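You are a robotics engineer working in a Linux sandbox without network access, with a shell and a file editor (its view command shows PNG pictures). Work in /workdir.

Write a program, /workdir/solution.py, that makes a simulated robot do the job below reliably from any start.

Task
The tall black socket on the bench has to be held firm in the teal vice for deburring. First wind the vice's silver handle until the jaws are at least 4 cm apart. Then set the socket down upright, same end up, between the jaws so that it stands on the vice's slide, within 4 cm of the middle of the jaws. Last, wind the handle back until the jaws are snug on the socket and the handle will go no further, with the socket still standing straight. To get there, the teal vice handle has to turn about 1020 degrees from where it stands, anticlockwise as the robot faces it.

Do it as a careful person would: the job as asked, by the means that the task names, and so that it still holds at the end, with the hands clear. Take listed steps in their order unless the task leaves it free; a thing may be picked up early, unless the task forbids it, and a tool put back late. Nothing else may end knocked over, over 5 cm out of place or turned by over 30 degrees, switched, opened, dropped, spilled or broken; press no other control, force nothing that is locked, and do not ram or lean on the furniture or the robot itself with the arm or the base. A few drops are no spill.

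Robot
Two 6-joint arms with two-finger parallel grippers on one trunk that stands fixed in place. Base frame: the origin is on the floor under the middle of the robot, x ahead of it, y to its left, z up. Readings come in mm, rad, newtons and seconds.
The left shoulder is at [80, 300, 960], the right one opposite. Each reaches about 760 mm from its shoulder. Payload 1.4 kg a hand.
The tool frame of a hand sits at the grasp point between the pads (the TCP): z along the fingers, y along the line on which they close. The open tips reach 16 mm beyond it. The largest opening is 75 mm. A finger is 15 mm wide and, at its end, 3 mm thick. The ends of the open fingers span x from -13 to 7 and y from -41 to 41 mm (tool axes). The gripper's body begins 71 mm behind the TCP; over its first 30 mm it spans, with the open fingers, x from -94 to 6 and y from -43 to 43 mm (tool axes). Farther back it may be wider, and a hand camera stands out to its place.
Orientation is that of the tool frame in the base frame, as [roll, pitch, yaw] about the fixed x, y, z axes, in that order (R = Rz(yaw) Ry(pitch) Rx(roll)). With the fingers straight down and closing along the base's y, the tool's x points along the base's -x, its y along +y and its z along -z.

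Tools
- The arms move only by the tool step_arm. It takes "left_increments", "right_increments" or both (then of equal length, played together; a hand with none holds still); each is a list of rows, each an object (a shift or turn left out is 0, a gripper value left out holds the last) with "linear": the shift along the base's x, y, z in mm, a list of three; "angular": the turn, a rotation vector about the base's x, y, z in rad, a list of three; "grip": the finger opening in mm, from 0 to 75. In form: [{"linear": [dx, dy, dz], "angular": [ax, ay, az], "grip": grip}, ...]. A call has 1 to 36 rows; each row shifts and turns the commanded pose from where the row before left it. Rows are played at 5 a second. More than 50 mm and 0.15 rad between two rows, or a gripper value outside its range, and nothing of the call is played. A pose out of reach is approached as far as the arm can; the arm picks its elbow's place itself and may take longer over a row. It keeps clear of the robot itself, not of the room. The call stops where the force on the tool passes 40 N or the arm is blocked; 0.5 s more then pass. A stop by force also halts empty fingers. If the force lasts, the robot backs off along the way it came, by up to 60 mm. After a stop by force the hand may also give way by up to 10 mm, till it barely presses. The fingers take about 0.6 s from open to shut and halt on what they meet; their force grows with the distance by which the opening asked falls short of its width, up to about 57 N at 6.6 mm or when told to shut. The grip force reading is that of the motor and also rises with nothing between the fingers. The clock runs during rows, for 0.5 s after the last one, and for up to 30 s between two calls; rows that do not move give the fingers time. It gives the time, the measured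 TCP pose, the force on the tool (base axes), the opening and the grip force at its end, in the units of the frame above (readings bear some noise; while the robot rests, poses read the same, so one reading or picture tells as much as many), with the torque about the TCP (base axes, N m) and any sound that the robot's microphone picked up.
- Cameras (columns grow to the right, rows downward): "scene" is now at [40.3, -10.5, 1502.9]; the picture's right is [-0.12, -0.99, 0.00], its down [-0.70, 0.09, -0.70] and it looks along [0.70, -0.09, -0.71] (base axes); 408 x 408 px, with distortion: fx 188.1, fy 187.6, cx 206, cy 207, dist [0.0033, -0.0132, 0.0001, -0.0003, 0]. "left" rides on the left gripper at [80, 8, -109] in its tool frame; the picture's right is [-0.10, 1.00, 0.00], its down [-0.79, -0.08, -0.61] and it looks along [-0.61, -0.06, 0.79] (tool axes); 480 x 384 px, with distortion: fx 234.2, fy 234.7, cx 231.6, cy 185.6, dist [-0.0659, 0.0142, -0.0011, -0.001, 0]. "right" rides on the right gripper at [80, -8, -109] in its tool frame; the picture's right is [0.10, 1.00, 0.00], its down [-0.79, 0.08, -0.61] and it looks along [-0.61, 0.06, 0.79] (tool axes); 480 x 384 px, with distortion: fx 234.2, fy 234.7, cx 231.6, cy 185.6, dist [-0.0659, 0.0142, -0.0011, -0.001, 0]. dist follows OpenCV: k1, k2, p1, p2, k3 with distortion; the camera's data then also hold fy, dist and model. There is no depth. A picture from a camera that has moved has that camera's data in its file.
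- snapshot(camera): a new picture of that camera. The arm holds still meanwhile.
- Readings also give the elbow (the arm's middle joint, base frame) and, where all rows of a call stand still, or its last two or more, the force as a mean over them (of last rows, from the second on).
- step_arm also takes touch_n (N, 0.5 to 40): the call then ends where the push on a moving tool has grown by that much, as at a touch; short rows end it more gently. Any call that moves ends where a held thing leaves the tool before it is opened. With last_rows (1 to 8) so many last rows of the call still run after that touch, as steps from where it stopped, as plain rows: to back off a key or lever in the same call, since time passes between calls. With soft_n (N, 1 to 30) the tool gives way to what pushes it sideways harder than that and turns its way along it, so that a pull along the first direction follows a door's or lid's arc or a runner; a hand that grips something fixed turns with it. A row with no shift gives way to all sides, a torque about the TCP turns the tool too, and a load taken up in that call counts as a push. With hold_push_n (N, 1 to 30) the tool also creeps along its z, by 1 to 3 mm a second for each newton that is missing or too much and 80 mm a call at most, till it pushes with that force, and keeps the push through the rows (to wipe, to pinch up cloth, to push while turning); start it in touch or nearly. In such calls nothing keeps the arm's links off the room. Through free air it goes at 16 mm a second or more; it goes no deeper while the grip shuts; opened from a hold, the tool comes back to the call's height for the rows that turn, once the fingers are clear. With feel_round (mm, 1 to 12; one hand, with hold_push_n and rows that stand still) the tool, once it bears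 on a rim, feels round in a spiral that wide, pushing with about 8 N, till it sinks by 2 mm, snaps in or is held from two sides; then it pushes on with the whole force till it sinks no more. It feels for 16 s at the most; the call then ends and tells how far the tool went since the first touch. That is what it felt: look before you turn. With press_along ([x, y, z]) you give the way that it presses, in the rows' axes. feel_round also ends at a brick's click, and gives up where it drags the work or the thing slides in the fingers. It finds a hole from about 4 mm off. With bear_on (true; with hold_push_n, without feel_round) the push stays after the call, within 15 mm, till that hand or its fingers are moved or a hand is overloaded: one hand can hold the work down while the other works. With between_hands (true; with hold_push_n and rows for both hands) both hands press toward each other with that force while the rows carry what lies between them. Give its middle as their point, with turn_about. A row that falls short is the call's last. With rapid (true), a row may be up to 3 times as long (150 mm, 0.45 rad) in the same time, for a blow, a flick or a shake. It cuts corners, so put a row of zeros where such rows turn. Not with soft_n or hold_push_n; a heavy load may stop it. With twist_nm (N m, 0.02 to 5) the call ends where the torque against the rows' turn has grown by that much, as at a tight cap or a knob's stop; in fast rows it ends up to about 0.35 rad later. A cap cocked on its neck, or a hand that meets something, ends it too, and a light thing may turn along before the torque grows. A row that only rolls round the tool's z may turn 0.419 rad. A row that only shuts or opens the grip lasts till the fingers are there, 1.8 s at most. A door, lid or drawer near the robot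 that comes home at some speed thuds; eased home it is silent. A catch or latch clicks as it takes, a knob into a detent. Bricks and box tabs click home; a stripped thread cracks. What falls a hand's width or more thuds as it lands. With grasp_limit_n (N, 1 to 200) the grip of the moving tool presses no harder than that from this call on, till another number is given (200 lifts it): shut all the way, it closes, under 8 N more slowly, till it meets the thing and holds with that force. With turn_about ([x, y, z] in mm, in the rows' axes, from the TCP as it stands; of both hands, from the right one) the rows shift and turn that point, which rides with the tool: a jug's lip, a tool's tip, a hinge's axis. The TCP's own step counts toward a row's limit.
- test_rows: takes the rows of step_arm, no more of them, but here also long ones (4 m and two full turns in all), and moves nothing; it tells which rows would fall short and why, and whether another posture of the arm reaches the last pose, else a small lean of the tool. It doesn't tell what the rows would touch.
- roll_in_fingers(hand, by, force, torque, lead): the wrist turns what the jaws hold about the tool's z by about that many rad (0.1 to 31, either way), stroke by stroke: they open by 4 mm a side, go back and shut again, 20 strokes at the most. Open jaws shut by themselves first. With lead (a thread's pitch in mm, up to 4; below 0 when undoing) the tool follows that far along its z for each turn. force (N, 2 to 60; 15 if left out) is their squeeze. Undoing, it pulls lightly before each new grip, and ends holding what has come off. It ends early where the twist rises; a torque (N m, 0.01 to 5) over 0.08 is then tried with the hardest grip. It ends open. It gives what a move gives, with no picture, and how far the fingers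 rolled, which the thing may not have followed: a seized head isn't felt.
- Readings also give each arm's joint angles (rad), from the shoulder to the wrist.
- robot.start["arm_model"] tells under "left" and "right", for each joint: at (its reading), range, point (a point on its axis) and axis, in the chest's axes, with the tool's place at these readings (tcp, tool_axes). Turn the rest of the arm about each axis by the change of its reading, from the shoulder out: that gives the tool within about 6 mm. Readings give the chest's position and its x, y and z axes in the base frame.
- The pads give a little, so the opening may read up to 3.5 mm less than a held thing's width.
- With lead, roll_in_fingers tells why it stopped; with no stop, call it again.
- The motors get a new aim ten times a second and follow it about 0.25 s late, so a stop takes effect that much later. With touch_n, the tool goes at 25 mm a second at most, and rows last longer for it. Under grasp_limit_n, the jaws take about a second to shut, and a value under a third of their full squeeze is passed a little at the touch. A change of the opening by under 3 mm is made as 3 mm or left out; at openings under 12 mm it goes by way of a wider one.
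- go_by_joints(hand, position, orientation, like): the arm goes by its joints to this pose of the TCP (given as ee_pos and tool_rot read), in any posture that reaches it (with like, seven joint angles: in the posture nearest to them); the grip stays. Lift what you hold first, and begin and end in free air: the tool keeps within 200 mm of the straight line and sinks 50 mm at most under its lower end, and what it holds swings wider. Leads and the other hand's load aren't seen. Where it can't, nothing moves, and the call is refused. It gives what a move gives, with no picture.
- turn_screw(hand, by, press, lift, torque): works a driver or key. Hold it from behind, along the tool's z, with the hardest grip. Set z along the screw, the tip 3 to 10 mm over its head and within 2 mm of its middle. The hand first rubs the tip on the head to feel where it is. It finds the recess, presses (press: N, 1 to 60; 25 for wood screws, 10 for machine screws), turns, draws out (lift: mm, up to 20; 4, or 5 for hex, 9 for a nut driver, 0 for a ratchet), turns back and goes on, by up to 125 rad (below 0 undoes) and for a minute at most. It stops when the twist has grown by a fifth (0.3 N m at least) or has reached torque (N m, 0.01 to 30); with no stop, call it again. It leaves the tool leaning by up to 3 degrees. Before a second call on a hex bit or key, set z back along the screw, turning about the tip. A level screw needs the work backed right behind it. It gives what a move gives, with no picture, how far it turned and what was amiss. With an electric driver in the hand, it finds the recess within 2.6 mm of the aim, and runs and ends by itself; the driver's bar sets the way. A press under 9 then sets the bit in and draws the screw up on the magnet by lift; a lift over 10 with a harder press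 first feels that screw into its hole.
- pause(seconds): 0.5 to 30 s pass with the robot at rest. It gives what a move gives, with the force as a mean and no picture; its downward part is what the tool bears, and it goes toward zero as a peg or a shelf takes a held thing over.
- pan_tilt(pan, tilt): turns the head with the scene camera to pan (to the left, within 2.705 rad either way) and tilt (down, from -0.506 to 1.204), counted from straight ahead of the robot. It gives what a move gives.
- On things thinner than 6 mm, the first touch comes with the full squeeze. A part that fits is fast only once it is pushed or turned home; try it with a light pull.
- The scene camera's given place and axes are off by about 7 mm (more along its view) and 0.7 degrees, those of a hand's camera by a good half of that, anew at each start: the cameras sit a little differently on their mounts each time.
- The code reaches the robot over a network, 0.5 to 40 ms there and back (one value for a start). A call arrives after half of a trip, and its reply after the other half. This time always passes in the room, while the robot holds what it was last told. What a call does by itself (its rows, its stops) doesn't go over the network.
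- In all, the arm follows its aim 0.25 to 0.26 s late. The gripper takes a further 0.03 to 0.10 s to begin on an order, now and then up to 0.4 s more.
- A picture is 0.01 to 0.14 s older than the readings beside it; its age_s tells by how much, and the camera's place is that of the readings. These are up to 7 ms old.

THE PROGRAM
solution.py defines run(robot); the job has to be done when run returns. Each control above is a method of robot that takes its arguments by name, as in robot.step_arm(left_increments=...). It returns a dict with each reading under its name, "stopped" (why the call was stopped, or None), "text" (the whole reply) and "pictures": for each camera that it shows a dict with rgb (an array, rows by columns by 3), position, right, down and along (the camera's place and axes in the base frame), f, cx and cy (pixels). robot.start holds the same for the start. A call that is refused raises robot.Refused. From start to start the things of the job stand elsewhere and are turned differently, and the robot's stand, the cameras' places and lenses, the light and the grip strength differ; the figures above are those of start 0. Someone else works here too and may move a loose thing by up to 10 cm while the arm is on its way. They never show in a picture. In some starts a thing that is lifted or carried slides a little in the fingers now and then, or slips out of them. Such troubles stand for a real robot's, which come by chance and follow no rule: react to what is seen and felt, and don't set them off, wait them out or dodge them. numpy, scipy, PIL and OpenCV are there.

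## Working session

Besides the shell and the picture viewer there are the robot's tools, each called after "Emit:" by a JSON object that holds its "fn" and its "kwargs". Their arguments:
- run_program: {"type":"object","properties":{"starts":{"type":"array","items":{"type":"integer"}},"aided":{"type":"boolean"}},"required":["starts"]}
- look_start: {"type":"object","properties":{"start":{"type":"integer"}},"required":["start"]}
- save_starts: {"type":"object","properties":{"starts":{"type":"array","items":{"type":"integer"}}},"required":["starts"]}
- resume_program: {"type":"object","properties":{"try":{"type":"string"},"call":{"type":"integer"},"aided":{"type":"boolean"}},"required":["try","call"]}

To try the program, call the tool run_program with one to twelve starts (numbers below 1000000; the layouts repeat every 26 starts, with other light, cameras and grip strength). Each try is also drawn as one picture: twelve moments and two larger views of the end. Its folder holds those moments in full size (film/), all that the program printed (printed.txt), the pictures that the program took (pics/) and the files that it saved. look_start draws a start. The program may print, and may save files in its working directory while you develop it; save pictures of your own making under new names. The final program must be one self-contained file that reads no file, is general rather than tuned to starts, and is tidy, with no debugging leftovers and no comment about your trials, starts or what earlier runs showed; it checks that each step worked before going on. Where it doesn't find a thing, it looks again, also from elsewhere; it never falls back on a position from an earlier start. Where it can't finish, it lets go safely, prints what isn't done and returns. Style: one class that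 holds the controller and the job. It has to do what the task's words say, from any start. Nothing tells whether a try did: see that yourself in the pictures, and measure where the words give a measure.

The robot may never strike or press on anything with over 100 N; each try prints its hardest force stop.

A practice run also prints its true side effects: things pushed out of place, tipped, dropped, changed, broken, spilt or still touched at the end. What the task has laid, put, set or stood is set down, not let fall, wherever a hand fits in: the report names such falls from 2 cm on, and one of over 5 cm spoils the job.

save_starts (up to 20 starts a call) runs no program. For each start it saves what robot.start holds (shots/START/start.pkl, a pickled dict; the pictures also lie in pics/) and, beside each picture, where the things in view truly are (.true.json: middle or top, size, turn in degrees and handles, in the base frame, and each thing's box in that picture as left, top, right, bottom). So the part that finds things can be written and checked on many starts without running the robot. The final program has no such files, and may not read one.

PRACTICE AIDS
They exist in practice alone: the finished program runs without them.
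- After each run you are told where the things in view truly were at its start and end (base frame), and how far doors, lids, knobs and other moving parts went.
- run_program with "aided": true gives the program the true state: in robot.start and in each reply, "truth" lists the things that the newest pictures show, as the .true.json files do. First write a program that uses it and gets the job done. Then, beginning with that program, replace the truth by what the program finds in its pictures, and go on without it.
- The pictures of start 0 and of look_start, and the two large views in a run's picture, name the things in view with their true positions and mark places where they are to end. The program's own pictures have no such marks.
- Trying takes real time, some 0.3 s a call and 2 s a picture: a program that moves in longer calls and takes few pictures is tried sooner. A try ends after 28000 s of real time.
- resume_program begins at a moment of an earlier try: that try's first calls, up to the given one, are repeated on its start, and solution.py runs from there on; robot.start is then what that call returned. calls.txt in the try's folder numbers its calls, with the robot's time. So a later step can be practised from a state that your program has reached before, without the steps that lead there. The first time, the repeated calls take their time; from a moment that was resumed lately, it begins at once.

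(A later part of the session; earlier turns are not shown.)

Emit:
{"fn": "run_program", "kwargs": {"starts": [11,9,10,2], "aided": true}}

```text
start 11: the program ran to its end; ended at 53 s after 30 calls; force stops 0; side effects: impact socket was let fall 4 cm into its place; picture: runs/018_start11/film.png
truly, at the start (base frame, mm): teal vice handle middle [533.0, 120.0, 915.0], turned to 1620.0 degrees (shut 0.0, open 2880.0); impact socket middle [610.0, -100.0, 877.0], turned -90.0 degrees; socket middle [600.0, 301.0, 859.0], turned -90.0 degrees; teal vice jaw middle [622.0, 120.0, 930.0], slid to 27.0 (shut 0.0, open 48.0)
truly, at the end (base frame, mm): teal vice handle middle [533.0, 120.0, 915.0], turned to 1620.0 degrees (shut 0.0, open 2880.0); impact socket middle [605.0, -70.0, 877.0], turned -80.0 degrees; teal vice jaw middle [622.0, 120.0, 930.0], slid to 27.0 (shut 0.0, open 48.0); socket middle [441.0, 672.0, 949.0], turned -101.0 degrees; socket middle [600.0, 301.0, 859.0], turned -90.0 degrees
truly, parts that move: teal vice handle turns from 0 (shut) to 2880 (open) degrees: 1620 at the start, 1620 to 1620 on the way, 1620 at the end; teal vice jaw slides from 0 (shut) to 48 (open) mm: 27 at the start, 27 to 27 on the way, 27 at the end
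RESULT [ -41.2 -184.7   37.1] yaw 0 up 90 m0.95 s0.00 0

start 9: the program ran to its end; ended at 105 s after 57 calls; force stops 0; side effects: impact socket x5 tipped; impact socket x5 was dropped, not set down; impact socket was let fall 7 cm into its place; picture: runs/018_start9/film.png
truly, at the start (base frame, mm): teal vice handle middle [533.0, 20.0, 915.0], turned to 1620.0 degrees (shut 0.0, open 2880.0); impact socket middle [610.0, -200.0, 877.0], turned -90.0 degrees; teal vice jaws top [630.0, 20.0, 937.0], turned -90.0 degrees; socket middle [600.0, 201.0, 859.0], turned -90.0 degrees; teal vice jaw middle [622.0, 20.0, 930.0], slid to 27.0 (shut 0.0, open 48.0); moving half of the red hose pliers middle [447.0, 716.0, 936.0], turned to 0.0 degrees (shut 0.0, open 30.0)
truly, at the end (base frame, mm): teal vice handle middle [533.0, 20.0, 915.0], turned to 1620.0 degrees (shut 0.0, open 2880.0); impact socket middle [581.0, -175.0, 857.0], turned 17.0 degrees; teal vice jaws top [630.0, 20.0, 937.0], turned -90.0 degrees; socket middle [600.0, 201.0, 859.0], turned -90.0 degrees; teal vice jaw middle [622.0, 20.0, 930.0], slid to 27.0 (shut 0.0, open 48.0)
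truly, parts that move: teal vice handle turns from 0 (shut) to 2880 (open) degrees: 1620 at the start, 1620 to 1620 on the way, 1620 at the end; teal vice jaw slides from 0 (shut) to 48 (open) mm: 27 at the start, 27 to 27 on the way, 27 at the end; moving half of the red hose pliers turns from 0 (shut) to 30 (open) degrees: 0 at the start, 0 to 0 on the way, 0 at the end
solution.py:1323: RuntimeWarning: invalid value encountered in arcsin
  def sock(r): return "None" if not r else f"{r.middle} yaw {np.degrees(np.arctan2(r.axis[1], r.axis[0])):.0f} up {np.degrees(np.arcsin(r.axis[2])):.0f} m{getattr(r, 'merit', 0):.2f} s{getattr(r, 'share', 0):.2f}"
RESULT None 90

start 10: the program ran to its end; ended at 102 s after 55 calls; force stops 0; side effects: none; picture: runs/018_start10/film.png
truly, at the start (base frame, mm): teal vice handle middle [583.0, 70.0, 915.0], turned to 1620.0 degrees (shut 0.0, open 2880.0); impact socket middle [660.0, -150.0, 877.0], turned -90.0 degrees; teal vice jaws top [680.0, 70.0, 937.0], turned -90.0 degrees; socket middle [650.0, 251.0, 859.0], turned -90.0 degrees; teal vice jaw middle [672.0, 70.0, 930.0], slid to 27.0 (shut 0.0, open 48.0)
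truly, at the end (base frame, mm): teal vice handle middle [583.0, 70.0, 915.0], turned to 1620.0 degrees (shut 0.0, open 2880.0); impact socket middle [639.0, -113.0, 877.0], turned -141.0 degrees; teal vice jaws top [680.0, 70.0, 937.0], turned -90.0 degrees; teal vice jaw middle [672.0, 70.0, 930.0], slid to 27.0 (shut 0.0, open 48.0); socket middle [491.0, 622.0, 949.0], turned -101.0 degrees; socket middle [650.0, 251.0, 859.0], turned -90.0 degrees
truly, parts that move: teal vice handle turns from 0 (shut) to 2880 (open) degrees: 1620 at the start, 1620 to 1620 on the way, 1620 at the end; teal vice jaw slides from 0 (shut) to 48 (open) mm: 27 at the start, 27 to 27 on the way, 27 at the end
RESULT [ -42.9 -189.1   34.7] yaw 0 up 90 m0.92 s0.00 0

start 2: the program ran to its end; ended at 101 s after 53 calls; force stops 0; side effects: impact socket x5 tipped; impact socket was let fall 5 cm into its place; picture: runs/018_start2/film.png
truly, at the start (base frame, mm): teal vice handle middle [533.0, 70.0, 915.0], turned to 1620.0 degrees (shut 0.0, open 2880.0); impact socket middle [610.0, -150.0, 877.0], turned -90.0 degrees; teal vice jaws top [630.0, 70.0, 937.0], turned -90.0 degrees; socket middle [600.0, 251.0, 859.0], turned -90.0 degrees; teal vice jaw middle [622.0, 70.0, 930.0], slid to 27.0 (shut 0.0, open 48.0)
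truly, at the end (base frame, mm): teal vice handle middle [533.0, 70.0, 915.0], turned to 1620.0 degrees (shut 0.0, open 2880.0); impact socket middle [592.0, -132.0, 857.0], turned 16.0 degrees; teal vice jaws top [630.0, 70.0, 937.0], turned -90.0 degrees; socket middle [600.0, 251.0, 859.0], turned -90.0 degrees; teal vice jaw middle [622.0, 70.0, 930.0], slid to 27.0 (shut 0.0, open 48.0)
truly, parts that move: teal vice handle turns from 0 (shut) to 2880 (open) degrees: 1620 at the start, 1620 to 1620 on the way, 1620 at the end; teal vice jaw slides from 0 (shut) to 48 (open) mm: 27 at the start, 27 to 27 on the way, 27 at the end; moving half of the red hose pliers turns from 0 (shut) to 30 (open) degrees: 0 at the start, 0 to 0 on the way, 0 at the end
RESULT None 90
```

```bash
cd /workdir && ls && ls runs 2>/dev/null | tail -20; cat dev/n2.sh; wc -l src/*.py; cat build.sh
```

```text
__pycache__
build.sh
dev
final.py
m1.png
m2.png
pics
runs
shots
solution.py
src
src_v1
src_v2
start0
014_start42
014_start43
014_start44
014_start45
014_start46
015_start3
015_start38
015_start39
015_start40
015_start46
016_start16
016_start3
016_start9
017_start11
017_start3
017_start6
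018_start10
018_start11
018_start2
018_start9
#!/bin/bash
# n2.sh run from to [width]: short notes
awk -v a=$2 -v b=$3 '$1>=a && $1<=b' /workdir/runs/$1/notes.txt | grep -v "fit_vice\|fit_bar\|/park\|overview" | sed -E "s/(load|close|open)_vice\///; s/miss\[[^]]*\]\[[^]]*\] //; s/\/?(socket_view\/)?(hand|scene)_view snapshot \{'camera': '([a-z]+)'\}/ PIC/; s/ +/ /g; s/\[ /[/g; s/ H[0-9]+//; s/raise_socket/rs/" | cut -c1-${4:-130}
   50 src/a_head.py
  211 src/b_geometry.py
  357 src/c_vision.py
  659 src/d_job.py
 1277 total
#!/bin/sh
cd /workdir; cat src/a_head.py src/b_geometry.py src/c_vision.py src/d_job.py > final.py
if [ "$1" = final ]; then cp final.py solution.py; else cat final.py dev/logger.py $1 > solution.py; fi
python3 -m py_compile solution.py && wc -l solution.py
```

```bash
cd /workdir && cat src/a_head.py src/b_geometry.py
```

```text
"""Clamp the tall black socket in the teal bench vice.

The vice is found with the head camera. From then on every approach is corrected from a
hand camera's picture, into which a solid model of the vice or of the socket is fitted.

Lengths are in mm and poses are 4 x 4 matrices. The vice frame has its origin on the bench
under the middle of the fixed jaw's face, x pointing away from the handle and z up.
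"""
from itertools import product
from types import SimpleNamespace as Record

import cv2
import numpy as np
from scipy.spatial import ConvexHull
from scipy.spatial.transform import Rotation
from scipy.stats import theilslopes

X, Y, Z = np.eye(3)
DEG = np.pi / 180
SIDES = {"left": 1, "right": -1}

# The vice and the socket.
JAW_TOP, JAW_HALF_WIDTH, SLIDE_TOP = 164.5, 60.0, 97.0
SCREW_HEIGHT, BAR_X = 75.0, -83.5
GAP_PER_RAD = 6.0 / (2 * np.pi)
OPENING_TURN, WIDE_GAP = 1020 * DEG, 47.0
SOCKET_RADIUS, SOCKET_LENGTH, SOCKET_WEIGHT = 17.4, 75.0, 3.0
RESTING_AXES = np.array([Z] + [(np.cos(angle), np.sin(angle), 0) for angle in np.arange(0, 180, 15) * DEG])

# The arms: the six joints that move, their lag from friction (rad) and their give (rad per N m).
JOINTS = [0, 1, 3, 4, 5, 6]
FRICTION = np.array([2.0, 12.5, 7.5, 8.5, 6.0, 4.0]) / 1000
GIVE = np.array([0.0135, 0.0135, 0.013, 0.095, 0.095, 0.095])
LEAST_ELBOW, EASY_ELBOW = 0.55, 1.05
ROLL_AXIS = np.array([-44.0, 0.0, 0.0])
PARKING = np.array([[0.0, -0.55, 2.0, 1.15, 1.57, 0.0], [-0.5, -0.55, 2.0, 1.15, 1.57, 0.0]])
REACHING = np.array([0.0, 0.8, 1.3, 0.0, 1.57, 0.0])

# Working the handle and gripping the socket.
STAND_OFF, BAR_OPENING, WIDEST_ROLL, TIGHT_LAG = 40.0, 40.0, 105 * DEG, 7 * DEG
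GRIP_LENGTH, ENTRY_LIFT, LYING_OPENING = 17.0, 12.0, 48.0
CLEAR_X = -230.0

# A finger as its camera sees it, in the tool frame, with y counted from the pad.
FINGER = np.array([(7, 21.7, -44), (7, 17.5, -34), (7, 13.3, -24), (7, 8.85, -14), (7, 6.05, -4),
                   (7, 4.5, 6), (7, 2.5, 16), (7, 0, 16), (-4, 0, 17.2), (-15, 0, 4.8),
                   (-30, 0, -18), (-45, 0, -41), (-60, 0, -51)]) - (0.3, 0.3, 2.1)

# Pixels by which a dark thing's outline lies inside its true one.
BLUR = 0.3


# ---------------------------------------------------------------- geometry

def turn(vector):
    return cv2.Rodrigues(np.asarray(vector, float))[0]


def turn_between(first, second):
    """The rotation vector that takes the orientation of one pose to that of another."""
    return Rotation.from_matrix(second[:3, :3] @ first[:3, :3].T).as_rotvec()


def make_pose(position, axes):
    pose = np.eye(4)
    pose[:3, :3], pose[:3, 3] = axes, position
    return pose


def shifted(pose, shift, rotation=(0, 0, 0)):
    return make_pose(pose[:3, 3] + shift, turn(rotation) @ pose[:3, :3])


def apply(pose, points):
    return np.asarray(points, float) @ pose[:3, :3].T + pose[:3, 3]


def unit(vectors):
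    return vectors / (np.linalg.norm(vectors, axis=-1, keepdims=True) + 1e-12)


def hand_axes(heading, pitch, roll=0.0):
    """Tool axes for fingers that point along a heading, pitched down, with the camera below."""
    return turn(Z * heading) @ turn(Y * pitch) @ turn(X * roll) @ np.array([-Z, Y, X]).T


def solid(kind, corners, moves=False):
    """A convex solid: its bounding planes, its edges and the normals beside each edge."""
    corners = np.array(corners, float)
    hull = ConvexHull(corners)
    planes = hull.equations
    edges = np.array([(*np.delete(hull.simplices[face], k), face, other)
                      for face, others in enumerate(hull.neighbors) for k, other in enumerate(others)
                      if other > face and planes[face, :3] @ planes[other, :3] < 0.9999])
    distinct = np.unique(planes.round(3), axis=0, return_index=True)[1]
    return Record(kind=kind, moves=moves, corners=corners, planes=planes[distinct],
                  edges=corners[edges[:, :2]], normals=planes[edges[:, 2:], :3])


def prism(profile, half_width):
    return np.array([(x, y, z) for x, z in profile for y in (-half_width, half_width)])


def block(x0, x1, half_width, z0, z1):
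    return prism(product((x0, x1), (z0, z1)), half_width)


def rod(start, end, radius, across, sides=16):
    angles = np.arange(sides) * 2 * np.pi / sides
    other = np.cross(unit(np.subtract(end, start)), across)
    ring = radius * (np.outer(np.cos(angles), across) + np.outer(np.sin(angles), other))
    return np.vstack([ring + start, ring + end])


def bar_direction(angle):
    """Along the handle's bar; the angle grows clockwise, from 0 with the bar upright."""
    return turn(X * angle) @ -Z


def vice_solids(gap, angle=None, bench_edge=None):
    """The vice, with the handle's bar and the bench where these are known."""
    hub = Z * SCREW_HEIGHT
    moving = [("teal", prism([(-60, 48), (-60, 109.6), (-30.4, JAW_TOP), (-8.2, JAW_TOP), (-8.2, 48)], 40)),
              ("steel", block(-8.2, 0, JAW_HALF_WIDTH, 135, JAW_TOP)),
              ("handle", rod(hub - 95 * X, hub - 60 * X, 14, Z))]
    if angle is not None:
        half = 69 * bar_direction(angle)
        moving.append(("handle", rod(hub + BAR_X * X - half, hub + BAR_X * X + half, 6, X, 8)))
    fixed = [("dark", block(-8.2 - gap, 12, 21, 47.3, SLIDE_TOP - 0.5)),
             ("steel", block(1.2, 7.6, JAW_HALF_WIDTH, 135, JAW_TOP)),
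             ("teal", prism([(7.6, 44), (7.6, 160), (35, 158), (57.7, 126), (57.7, 44)], 44.8)),
             ("teal", block(9, 113.5, 44.8, 44, 126)),
             ("teal", block(57.7, 128.5, 44.8, 99, 126)),
             ("teal", block(-8.4, 122, 39, 24.5, 38)),
             ("teal", rod((39.2, 0, 0), (39.2, 0, 18), 74.5, X))]
    if bench_edge is not None:
        fixed.append(("bench", block(bench_edge, 600, 1000, -400, -0.5)))
    return ([solid(kind, corners - gap * X, True) for kind, corners in moving]
            + [solid(kind, corners) for kind, corners in fixed])


def ray_depths(solids, eye, rays):
    """For each solid and each ray, how many of the ray's lengths it takes to meet the solid."""
    depths = []
    for body in solids:
        slope = rays @ body.planes[:, :3].T + 1e-12
        meet = -(body.planes[:, :3] @ eye + body.planes[:, 3]) / slope
        enter = np.where(slope < 0, meet, -np.inf).max(-1)
        leave = np.where(slope > 0, meet, np.inf).min(-1)
        depths.append(np.where((enter < leave) & (enter > 0), enter, np.inf))
    return np.array(depths)


def clearance(solids, points):
    return min((points @ body.planes[:, :3].T + body.planes[:, 3]).max(-1).min() for body in solids)


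def socket_outline(middles, axes, eye, shift=0.0):
    """Points round the outline of sockets as seen from the eye: two flanks, two ends, 8 points each."""
    middles, axes = middles[..., None, :], axes[..., None, :]
    height = ((eye - middles) * axes).sum(-1, keepdims=True)
    level = eye - middles - height * axes
    toward, aside = unit(level), unit(np.cross(axes, level))
    graze = np.arccos(np.clip(SOCKET_RADIUS / np.linalg.norm(level, axis=-1, keepdims=True), 0, 1))
    steps = np.linspace(-0.85, 0.85, 8)[:, None] + shift
    half = SOCKET_LENGTH / 2
    pieces = []
    for sign in (1, -1):
        arc = np.where(sign * height > half, np.pi + steps * (np.pi - graze), -steps * graze) * sign
        for angle, along in ((sign * graze, sign * steps * half), (arc, sign * half)):
            pieces.append(middles + along * axes + SOCKET_RADIUS * (np.cos(angle) * toward + np.sin(angle) * aside))
    return np.concatenate(pieces, axis=-2)


def resting_height(axis):
    return SOCKET_LENGTH / 2 if abs(axis[2]) > 0.7 else SOCKET_RADIUS


def socket_frame(middle, axis, toward):
    """A frame in the socket's middle, with z along its axis and x as near to toward as can be."""
    across = unit(np.cross(axis, toward))
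    return make_pose(middle, np.array([np.cross(across, axis), across, axis]).T)


def lying_holds(middle, axis, grasp):
    """The tool's poses for a grasp, given in the socket's frame, on a lying socket: from above and from aslant."""
    return [socket_frame(middle, axis, turn(axis * slant * DEG) @ -Z) @ grasp for slant in (0, 18, -18, 32, -32)]


def way_down(pose):
    """The poses by which a hand comes from high over the bench down to this one."""
    near = shifted(pose, -35 * pose[:3, 2])
    return [shifted(near, 100 * Z), near, pose]


def from_front(pose):
    """The pose, straight in front of this one, that is clear of the vice and the bench."""
    return shifted(pose, X * min(CLEAR_X - pose[0, 3], 0))


def about_roll_axis(pose, shift, rotation):
    """A tool pose, turned about the wrist's roll axis where that passes the pads, and shifted."""
    axes = turn(rotation) @ pose[:3, :3]
    return make_pose(apply(pose, ROLL_AXIS) + shift - axes @ ROLL_AXIS, axes)


def pose_gap(first, second):
    """The shift and rotation with which about_roll_axis takes one tool pose to another."""
    return apply(second, ROLL_AXIS) - apply(first, ROLL_AXIS), turn_between(first, second)


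def poses_between(first, second, step, angle, least=1):
    shift, rotation = pose_gap(first, second)
    count = int(max(np.linalg.norm(shift) // step + 1, np.linalg.norm(rotation) // angle + 1, least))
    return [about_roll_axis(first, shift * part, rotation * part) for part in np.arange(1, count + 1) / count]


def arm_pose(arm, joints):
    """The tool's pose at these joint angles, and its Jacobian."""
    link, axes, points = np.eye(4), [], []
    for axis, point, angle in zip(arm.axes, arm.points, joints - arm.rest):
        axes.append(link[:3, :3] @ axis)
        points.append(apply(link, point))
        rotation = turn(axis * angle)
        link = link @ make_pose(point - rotation @ point, rotation)
    pose = link @ arm.tool
    return pose, np.c_[np.cross(axes, pose[:3, 3] - np.array(points)), axes].T


def arm_joints(arm, pose, joints):
    """The joint angles near these that come closest to a pose, and by how many mm they miss it."""
    scale = np.array([1, 1, 1, 200, 200, 200.0])
    low, high = arm.limits.T + ((0.05,), (-0.05,))
    low[2] = 0.2
    joints = np.clip(joints, low, high)
    for _ in range(40):
        reached, jacobian = arm_pose(arm, joints)
        miss = np.r_[pose[:3, 3] - reached[:3, 3], turn_between(reached, pose)] * scale
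        slopes = jacobian.T * scale
        pull = slopes @ miss
        slopes[((joints <= low) & (pull < 0)) | ((joints >= high) & (pull > 0))] = 0
        change = np.linalg.solve(slopes @ slopes.T + 50 * np.eye(6), slopes @ miss)
        if np.abs(change).max() < 1e-4:
            break
        joints = np.clip(joints + change * min(1, 0.4 / np.abs(change).max()), low, high)
    return joints, np.linalg.norm(miss)


def finger_points(opening):
    """Points on the fingers' edges at the camera's side, which hang lowest."""
    edge = np.array([np.interp(np.arange(-44, 17, 2), FINGER[:7, 2], FINGER[:7, k]) for k in range(3)]).T
    edge = np.vstack([edge * (1, part, 1) for part in (0, 0.5, 1)]) + Y * opening / 2
    return np.vstack([edge, edge * (1, -1, 1)])


def body_points(side):
    """Points on the gripper's body, the wrist and the camera."""
    body = product(range(-94, 7, 20), (-43, -22, 0, 22, 43), (-71, -101, -130))
    wrist = product((-80, -44, -8), (-36, 0, 36), range(-160, -251, -30))
    camera = np.array(list(product((-13, 13), repeat=3))) + (80, 8 * side, -109)
    return np.vstack([*body, *wrist, (30, 0, -115), (55, 0, -112), camera])
```

```bash
cd /workdir && cat src/c_vision.py
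```

```text
# ---------------------------------------------------------------- pictures

def make_view(picture):
    """An undistorted picture with its colour cues, its camera's pose as read, and where it is blind."""
    focal, centre = np.array([picture["f"], picture["fy"]]), np.array([picture["cx"], picture["cy"]])
    matrix = np.vstack([np.c_[np.diag(focal), centre], Z])
    rgb = cv2.undistort(picture["rgb"], matrix, np.array(picture["dist"], float)).astype(np.float32)
    rgb = cv2.GaussianBlur(rgb, (0, 0), 0.6)
    soft = cv2.GaussianBlur(rgb, (0, 0), 0.8) + 12
    axes = Rotation.from_matrix(np.array([picture["right"], picture["down"], picture["along"]]).T).as_matrix()
    return Record(rgb=rgb, light=np.log(rgb.mean(2) + 8), focal=focal, centre=centre,
                  teal=np.log((0.7 * soft[..., 1] + 0.3 * soft[..., 2]) / soft[..., 0]),
                  pose=make_pose(picture["position"], axes),
                  blind=np.pad(np.zeros(np.subtract(rgb.shape[:2], 8), np.uint8), 4, constant_values=1))


def project(view, camera, points):
    local = (points - camera[:3, 3]) @ camera[:3, :3]
    return local[..., :2] / np.maximum(local[..., 2:], 1) * view.focal + view.centre


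def pixel_rays(view, camera, pixels):
    return np.c_[(pixels - view.centre) / view.focal, np.ones(len(pixels))] @ camera[:3, :3].T


def sample(image, pixels):
    """The image's values at the nearest pixels."""
    column, row = np.moveaxis(np.clip(pixels + 0.5, 0, np.subtract(image.shape[1::-1], 1)).astype(int), -1, 0)
    return image[row, column]


def normals_of(pixels, ahead):
    return unit(ahead - pixels)[..., ::-1] * (1, -1)


def find_edges(view, pixels, normals, reach, rise=None, cue=None):
    """How far along its normal each pixel's edge lies, and how clear that edge is (0 to 1).

    Where rise is not 0, only an edge at which the cue changes that way counts.
    """
    steps = np.arange(-reach - 2, reach + 2.01, 0.25)
    lines = (pixels[:, None] + steps[:, None] * normals[:, None]).astype(np.float32)
    colours = cv2.remap(view.rgb, lines, None, cv2.INTER_LINEAR, borderMode=cv2.BORDER_REPLICATE)
    contrast = np.linalg.norm(colours[:, 11:-5] - colours[:, 5:-11], axis=2)
    steps = steps[8:-8]
    merit = np.sqrt(contrast) * np.exp(-(steps / reach) ** 2 / 2)
    if cue is not None:
        values = cv2.remap(cue, lines, None, cv2.INTER_LINEAR, borderMode=cv2.BORDER_REPLICATE)
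        agrees = np.clip((values[:, 16:] - values[:, :-16]) * rise[:, None] / 0.2, 0.02, 1)
        merit *= np.where(rise[:, None] != 0, agrees, 1)
    contrast *= np.abs(steps - steps[merit.argmax(1), None]) < 1.6
    crest = np.maximum(contrast - 0.7 * contrast.max(1, keepdims=True), 0) + 1e-9
    return (crest * steps).sum(1) / crest.sum(1), np.clip(merit.max(1) / 4, 0, 1)


def fit_edges(place, targets, normals, weights, values, spread, reach):
    """The values for which place(values) lies on the edges found; spread holds them near zero."""
    def misses(trial):
        return ((place(trial) - targets) * normals).sum(1)

    for _ in range(8):
        miss = misses(values)
        slopes = np.array([misses(values + step) - miss for step in np.diag(spread) / 100]) * 100
        excess = 1 + (4 * miss * weights / reach) ** 2
        pulls = slopes * weights ** 2 / (np.sqrt(excess) if reach > 5 else excess)
        values = values - spread * np.linalg.solve(pulls @ slopes.T + np.eye(len(values)) / 2,
                                                   pulls @ miss + values / spread / 2)
    return values, np.abs(misses(values))


def finger_outline(opening, side):
    return (FINGER + Y * opening / 2) * (1, side, 1)


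def fit_mount(view, mount, opening):
    """The camera's true pose in the tool frame, from the fingers' outline, and the share that fits."""
    fingers = [finger_outline(opening, side) for side in (1, -1)]
    starts, runs = np.vstack([f[:-1] for f in fingers]), np.vstack([np.diff(f, axis=0) for f in fingers])
    points = np.vstack([starts + runs * part for part in (0.17, 0.5, 0.83)])
    normals = normals_of(project(view, mount, points), project(view, mount, points + np.tile(runs, (3, 1)) / 100))
    shifts = np.array(list(product(range(-10, 11), range(-10, 11), range(-18, 19, 3)))) @ mount[:3, :3].T
    pixels = project(view, mount, points - shifts[:, None])
    contrast = np.abs(sample(view.light, pixels + 1.5 * normals) - sample(view.light, pixels - 1.5 * normals))
    shift = shifts[np.minimum(contrast, 0.3).sum(1).argmax()]

    def place(values):
        return project(view, mount, points - values)

    for reach in (4, 3, 2):
        offsets, weights = find_edges(view, place(shift), normals, reach)
        shift, misses = fit_edges(place, place(shift) + offsets[:, None] * normals, normals, weights,
                                  shift, np.full(3, 10.0), reach)
    return shifted(mount, shift), np.mean((misses < 0.7) & (weights > 0.4))


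def blind_to(view, camera, points):
    """Marks the part of the picture that is taken up by the convex body with these points."""
    hull = cv2.convexHull(project(view, camera, points).round().astype(np.int32))
    cv2.fillConvexPoly(view.blind, hull, 1)
    cv2.polylines(view.blind, [hull], True, 1, 6)


def blind_to_gripper(view, mount, opening):
    for side in (1, -1):
        finger = finger_outline(opening, side)
        base = np.array([(7, opening / 2 + 29, -60), (-60, opening / 2 + 29, -70)]) * (1, side, 1)
        blind_to(view, mount, finger[3:11])
        blind_to(view, mount, np.vstack([finger[:4], finger[10:], base]))
    view.blind[int(project(view, mount, np.array([-45.0, 0.0, -48.0]))[1]) - 4:] = 1


def kinds_at(view, camera, solids, pixels):
    depths = ray_depths(solids, camera[:3, 3], pixel_rays(view, camera, pixels))
    return np.where(np.isfinite(depths.min(0)), np.array([body.kind for body in solids])[depths.argmin(0)], "")


def vice_edges(view, camera, solids):
    """Points on the vice's edges that this camera can see, with the way that teal changes across them."""
    eye, parts = camera[:3, 3], []
    for number, body in enumerate(solids):
        if body.kind in ("handle", "bench"):
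            continue
        facing = np.einsum("ekj,ej->ek", body.normals, eye - body.edges[:, 0]) > 0
        sharp = (body.normals[:, 0] * body.normals[:, 1]).sum(1) < 0.7
        for start, end in body.edges[(facing[:, 0] != facing[:, 1]) | (facing.all(1) & sharp)]:
            count = int(min(np.linalg.norm(np.subtract(*project(view, camera, np.array([start, end])))) / 3, 50)) + 1
            points = start + np.outer((np.arange(count) + 0.5) / count, end - start)
            parts.append(np.c_[points, points + unit(end - start), np.full(count, number)])
    points, ahead, numbers = np.split(np.vstack(parts), [3, 6], axis=1)
    numbers = numbers[:, 0].astype(int)
    pixels = project(view, camera, points)
    normals = normals_of(pixels, project(view, camera, ahead))
    before, beyond = (kinds_at(view, camera, solids, pixels + side * normals) for side in (-1.5, 1.5))
    seen = ((ray_depths(solids, eye, points - eye).min(0) > 0.995) & ((points - eye) @ camera[:3, 2] > 20)
            & (sample(view.blind, pixels) == 0) & ((before != beyond) | (numbers == 0))
            & (before != "handle") & (beyond != "handle"))
    return Record(points=points[seen], pixels=pixels[seen], normals=normals[seen],
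                  rise=((beyond == "teal") * 1.0 - (before == "teal"))[seen],
                  moves=np.array([body.moves for body in solids])[numbers[seen]],
                  trust=np.array([1.0 if body.kind == "teal" else 0.5 for body in solids])[numbers[seen]])


def teal_map(view):
    """From -1 where the picture is surely not teal to 1 where it is; 0 where it is blind."""
    cast = np.clip(np.median(view.teal[view.light > np.median(view.light)]), -0.1, 0.1)
    return (np.clip((view.teal - cast / 2 - 0.17) / 0.08, -1, 1) * (view.blind == 0)).astype(np.float32)


def red_pixels(view):
    """Where the picture shows the bench's red edge."""
    return view.rgb[..., 0] + 10 > 1.7 * (view.rgb[..., 1:].max(2) + 10)


def match_teal(view, camera, solids, reach, step):
    """The turn, scale and shift in the picture that lay the vice's teal parts best on its teal pixels."""
    teal = teal_map(view)[::step, ::step]
    grid = np.indices(teal.shape)[::-1].reshape(2, -1).T * step
    drawn = (kinds_at(view, camera, solids, grid) == "teal").reshape(teal.shape).astype(np.float32)
    if not drawn.any():
        return np.eye(2, 3)
    pattern = 2 * drawn - cv2.dilate(drawn, np.ones((9, 9)))
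    middle, matches = tuple(np.argwhere(drawn).mean(0)[::-1]), []
    for degrees, scale in product((0, -3, 3, -6, 6), (1, 0.94, 1.06, 0.88, 1.13)):
        warp = cv2.getRotationMatrix2D(middle, degrees, scale)
        fits = cv2.matchTemplate(np.pad(teal, reach // step), cv2.warpAffine(pattern, warp, teal.shape[::-1]),
                                 cv2.TM_CCORR)
        _, best, _, corner = cv2.minMaxLoc(fits)
        warp[:, 2] = (warp[:, 2] + corner - reach // step) * step
        matches.append((best / scale, warp))
    return max(matches, key=lambda match: match[0])[1]


def fit_vice(view, camera, gap, shapes, spread, search=0, step=2):
    """Fits the camera's pose in the vice frame and the jaws' gap, starting from these.

    shapes(gap) gives the solids; spread is how far position, orientation and gap may be off;
    search is how many pixels round the expected place the vice is looked for first.
    """
    def place(values):
        return project(view, shifted(camera, values[:3], values[3:6]),
                       edges.points - np.outer(edges.moves, X) * (values[6] - fitted[6]))

    fitted, share = np.zeros(7), 0.0
    for reach in ((0,) if search else ()) + (7, 5, 3, 2, 2):
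        edges = vice_edges(view, shifted(camera, fitted[:3], fitted[3:6]), shapes(gap + fitted[6]))
        if len(edges.points) < 20:
            return Record(camera=camera, gap=gap, share=0.0, count=0)
        if reach:
            reach = reach * step / 2 + (step < 2)
            offsets, weights = find_edges(view, edges.pixels, edges.normals, reach, edges.rise, view.teal)
        else:
            warp = match_teal(view, camera, shapes(gap), search, step)
            offsets = ((edges.pixels @ warp[:, :2].T + warp[:, 2] - edges.pixels) * edges.normals).sum(1)
            weights, reach = np.full(len(offsets), 0.1), 20
        fitted, misses = fit_edges(place, edges.pixels + offsets[:, None] * edges.normals, edges.normals,
                                   weights * edges.trust, fitted, np.asarray(spread, float), reach)
        share = np.average((misses < 1) & (weights > 0.3), weights=edges.trust)
    return Record(camera=shifted(camera, fitted[:3], fitted[3:6]), gap=gap + fitted[6], share=share,
                  count=len(edges.points))


def fit_bar(view, camera, gap, angles):
    """Which of these angles the handle's bar has, and how clearly it shows (0 to 1)."""
    spots = np.r_[np.arange(-60, -17, 3), np.arange(18, 61, 3)][:, None]
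    along = np.array([bar_direction(angle) for angle in angles])[:, None]
    points = (BAR_X - gap) * X + SCREW_HEIGHT * Z + spots * along
    aside = unit(np.cross(along, points - camera[:3, 3]))
    pixels = project(view, camera, points + np.array([-7.5, -2.5, 0, 2.5, 7.5])[:, None, None, None] * aside)
    colours = np.log(sample(view.rgb, pixels) + 12)
    contrast = np.minimum(*(np.linalg.norm(colours[1:4] - colours[side], axis=-1).mean(0) for side in (0, 4)))
    seen = sample(view.blind, pixels).max(0) == 0
    merit = (np.minimum(contrast, 0.6) / 0.6 * seen).sum(1) / np.maximum(seen.sum(1), 12)
    best = merit.argmax()
    crest = np.maximum(merit - 0.8 * merit[best], 1e-9) * (np.abs(angles - angles[best]) < 12 * DEG)
    return np.average(angles, weights=crest), merit[best]


def socket_edges(view, camera, middles, axes, solids=()):
    """The outline's pixels, their outward normals and which of them nothing hides."""
    eye = camera[:3, 3]
    points = socket_outline(middles, axes, eye)
    pixels = project(view, camera, points)
    normals = normals_of(pixels, project(view, camera, socket_outline(middles, axes, eye, 0.01)))
    normals *= np.sign(((pixels - pixels.mean(-2, keepdims=True)) * normals).sum(-1, keepdims=True))
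    seen = sample(view.blind, pixels) == 0
    if solids:
        seen &= ray_depths(solids, eye, points - eye).min(0) > 1
    return pixels, normals, seen


def search_socket(view, camera, middles, axes, solids=(), least_seen=16):
    """Which of these poses shows a dark socket against its surroundings best, and how well (up to 1)."""
    axes = np.broadcast_to(axes, middles.shape)
    depth = (middles - camera[:3, 3]) @ camera[:3, 2]
    core = project(view, camera, middles[:, None] + axes[:, None] * np.array([-30, 0, 20, 34])[:, None])
    dark = sample(view.light - cv2.blur(view.light, (71, 71)), core) < -0.15
    likely = np.flatnonzero((depth > 60) & (dark & (sample(view.blind, core) == 0)).any(1))
    if not len(likely):
        return Record(middle=middles[0], axis=axes[0], merit=0.0)
    merits = []
    for some in np.array_split(likely, len(likely) // 2000 + 1):
        pixels, normals, seen = socket_edges(view, camera, middles[some], axes[some], solids)
        normals *= np.maximum(2.5 * view.focal[0] / depth[some], 1.3)[:, None, None]
        inner, outer = sample(view.light, pixels - normals), sample(view.light, pixels + normals)
        body = np.sort(np.where(seen, inner, np.inf), axis=1)[np.arange(len(some)), seen.sum(1) // 3]
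        marks = np.clip((outer - inner) / 0.35, -1, 1) - np.clip(inner - body[:, None] - 0.35, 0, 0.5)
        merits.append((marks * seen).sum(1) / np.maximum(seen.sum(1), least_seen))
    merits = np.concatenate(merits)
    best = likely[merits.argmax()]
    return Record(middle=middles[best], axis=axes[best], merit=merits.max())


def fit_socket(view, camera, middle, axis, spread, solids=()):
    """Refines the socket's middle and axis; spread is how far each may be off."""
    def pose(values):
        return middle + values[:3], turn(values[3:]) @ axis

    def place(values):
        return project(view, camera, socket_outline(*pose(values), camera[:3, 3]))[seen]

    fitted, share = np.zeros(6), 0.0
    size = SOCKET_RADIUS * view.focal[0] / np.linalg.norm(middle - camera[:3, 3])
    for reach in np.clip(size * np.array([0.25, 0.15, 0.1, 0.05]), 1.5, 7).round():
        pixels, normals, seen = socket_edges(view, camera, *pose(fitted), solids)
        if seen.sum() < 5:
            return Record(middle=middle, axis=axis, share=0.0)
        pixels, normals = pixels[seen], normals[seen]
        offsets, weights = find_edges(view, pixels, normals, reach, np.ones(len(pixels)), view.light)
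        fitted, misses = fit_edges(place, pixels + (offsets[:, None] + BLUR) * normals, normals, weights,
                                   fitted, np.asarray(spread, float), reach)
        share = np.mean((misses < 1) & (weights > 0.3))
    return Record(middle=pose(fitted)[0], axis=pose(fitted)[1], share=share)


def sharp_edges(view):
    """For each of 8 directions, how clearly a sharp edge, not a soft shadow's, crosses it at each pixel (0 to 1)."""
    detail = cv2.GaussianBlur(view.light, (0, 0), 0.6) - cv2.GaussianBlur(view.light, (0, 0), 3)
    angles = np.arange(8) * np.pi / 8
    across = np.abs(np.dstack(np.gradient(detail)) @ np.array([np.sin(angles), np.cos(angles)]))
    return np.clip((across - np.roll(across, 4, axis=2)) / 0.035, 0, 1).astype(np.float32)


def trace_socket(view, camera, middle, axis, doubt, swing):
    """The socket's pose whose outline runs best along sharp edges, up to doubt mm and swing rad off this one."""
    random, sharp, spread = np.random.default_rng(0), sharp_edges(view), np.array([doubt, doubt, 12, swing])
    trials = random.uniform(-1, 1, (8000, 4)) * spread
    for reach, scatter in ((7, 3.0), (5, 2.0), (3, 1.0), (3, 0.5), (1, 0.0)):
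        middles, axes = middle + trials[:, :3], Rotation.from_rotvec(np.outer(trials[:, 3], Z)).apply(axis)
        pixels, normals, seen = socket_edges(view, camera, middles, axes)
        ways = np.round(np.arctan2(normals[..., 1:], normals[..., :1]) * 8 / np.pi).astype(int) % 8
        marks = np.take_along_axis(sample(cv2.dilate(sharp, np.ones((reach, reach))), pixels), ways, -1)[..., 0]
        merits = (marks * seen).sum(1) / np.maximum(seen.sum(1), 18)
        best = np.argsort(((trials / spread) ** 2).sum(1) / 50 - merits)[:60]
        steps = random.normal(size=(3000, 4)) * scatter * (1, 1, 1, 0.03)
        trials = np.clip(np.repeat(trials[best], 50, axis=0) + steps, -spread, spread)
    return Record(middle=middles[best[0]], axis=axes[best[0]], merit=merits[best[0]])


def locate_socket(view, camera, middle, doubt):
    """The standing socket within doubt mm of this place, or None."""
    level, upward = np.linspace(-doubt, doubt, 17), np.linspace(-14, 14, 9)
    found = search_socket(view, camera, middle + np.array(list(product(level, level, upward))), Z)
    ray = unit(found.middle - camera[:3, 3])
    fit = max((fit_socket(view, camera, found.middle + farther * ray, Z, [8] * 3 + [0.02] * 3)
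               for farther in (0, 8, -8, 16, 28)), key=lambda one: one.share)
    return fit if found.merit > 0.5 and fit.share > 0.65 else None


def top_signs(view, camera, socket):
    """Above 0 where the socket's axis seems to point to its open end, below 0 where it does not.

    The open end shows a dark hole within a lighter rim, and the label sits nearer the closed end.
    """
    def light_at(radii, angles, heights):
        points = np.stack(np.broadcast_arrays(radii * np.cos(angles), radii * np.sin(angles), heights), axis=-1)
        return sample(view.light, project(view, camera, apply(frame, points)))

    frame = socket_frame(socket.middle, socket.axis, camera[:3, 3] - socket.middle)
    heights = np.arange(-22, 23)
    side = light_at(SOCKET_RADIUS, np.arange(-60, 61, 5)[:, None] * DEG, heights)
    label = -(np.maximum(side - np.median(side, axis=1, keepdims=True) - 0.3, 0) @ np.sign(heights)).mean()
    eye = apply(np.linalg.inv(frame), camera[:3, 3])
    near, hole = np.sign(eye[2]), 0.0
    if near * eye[2] - SOCKET_LENGTH / 2 > 0.35 * eye[0]:
        face = light_at(np.array([3, 6, 9, 14, 15.5])[:, None], np.arange(0, 360, 10) * DEG, near * SOCKET_LENGTH / 2)
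        hole = np.median(face[3:].max(0)) - np.median(face[:3])
    return label, near, hole


def find_vice(view):
    """The vice as a camera that looks down on it shows it: its frame, its gap and the bench's edge."""
    teal = (teal_map(view) > 0).astype(np.uint8)
    count, labels, stats, _ = cv2.connectedComponentsWithStats(cv2.dilate(teal, np.ones((11, 11))))
    if count < 2:
        return None
    patch = np.argwhere((labels == 1 + stats[1:, cv2.CC_STAT_AREA].argmax()) & (teal > 0))[:, ::-1]
    ray = unit(pixel_rays(view, view.pose, patch.mean(0, keepdims=True))[0])
    grid = np.indices((121, 121)).reshape(2, -1).T + patch.mean(0).round() - 60
    distance, gap = 900.0, WIDE_GAP - OPENING_TURN * GAP_PER_RAD
    for _ in range(2):
        camera = make_pose((-20, 0, 105) - distance * ray, view.pose[:3, :3])
        distance *= np.sqrt(np.sum(kinds_at(view, camera, vice_solids(gap), grid) == "teal") / len(patch))
    fit = fit_vice(view, make_pose((-20, 0, 105) - distance * ray, view.pose[:3, :3]), gap, vice_solids,
                   [100, 100, 100, 0.002, 0.002, 0.05, 0.3], search=10, step=1)
    if fit.share < 0.5:
        return None
    origin = apply(view.pose @ np.linalg.inv(fit.camera), np.zeros(3))
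    rays = pixel_rays(view, view.pose, np.argwhere(red_pixels(view))[:, ::-1])
    x, y, _ = (view.pose[:3, 3] - origin + rays * (origin[2] - view.pose[2, 3]) / rays[:, 2:]).T
    strips = [(np.abs(y - middle) < 8) & (np.abs(x + 150) < 150) for middle in range(-400, 151, 15)]
    rim = np.array([(y[strip].mean(), x[strip].max()) for strip in strips if strip.sum() > 5])
    if len(rim) < 10:
        return None
    slope, edge = theilslopes(rim[:, 1], rim[:, 0], method="joint")[:2]
    return Record(frame=make_pose(origin, turn(-Z * np.arctan(slope))), gap=fit.gap, bench_edge=edge, fit=fit)
```

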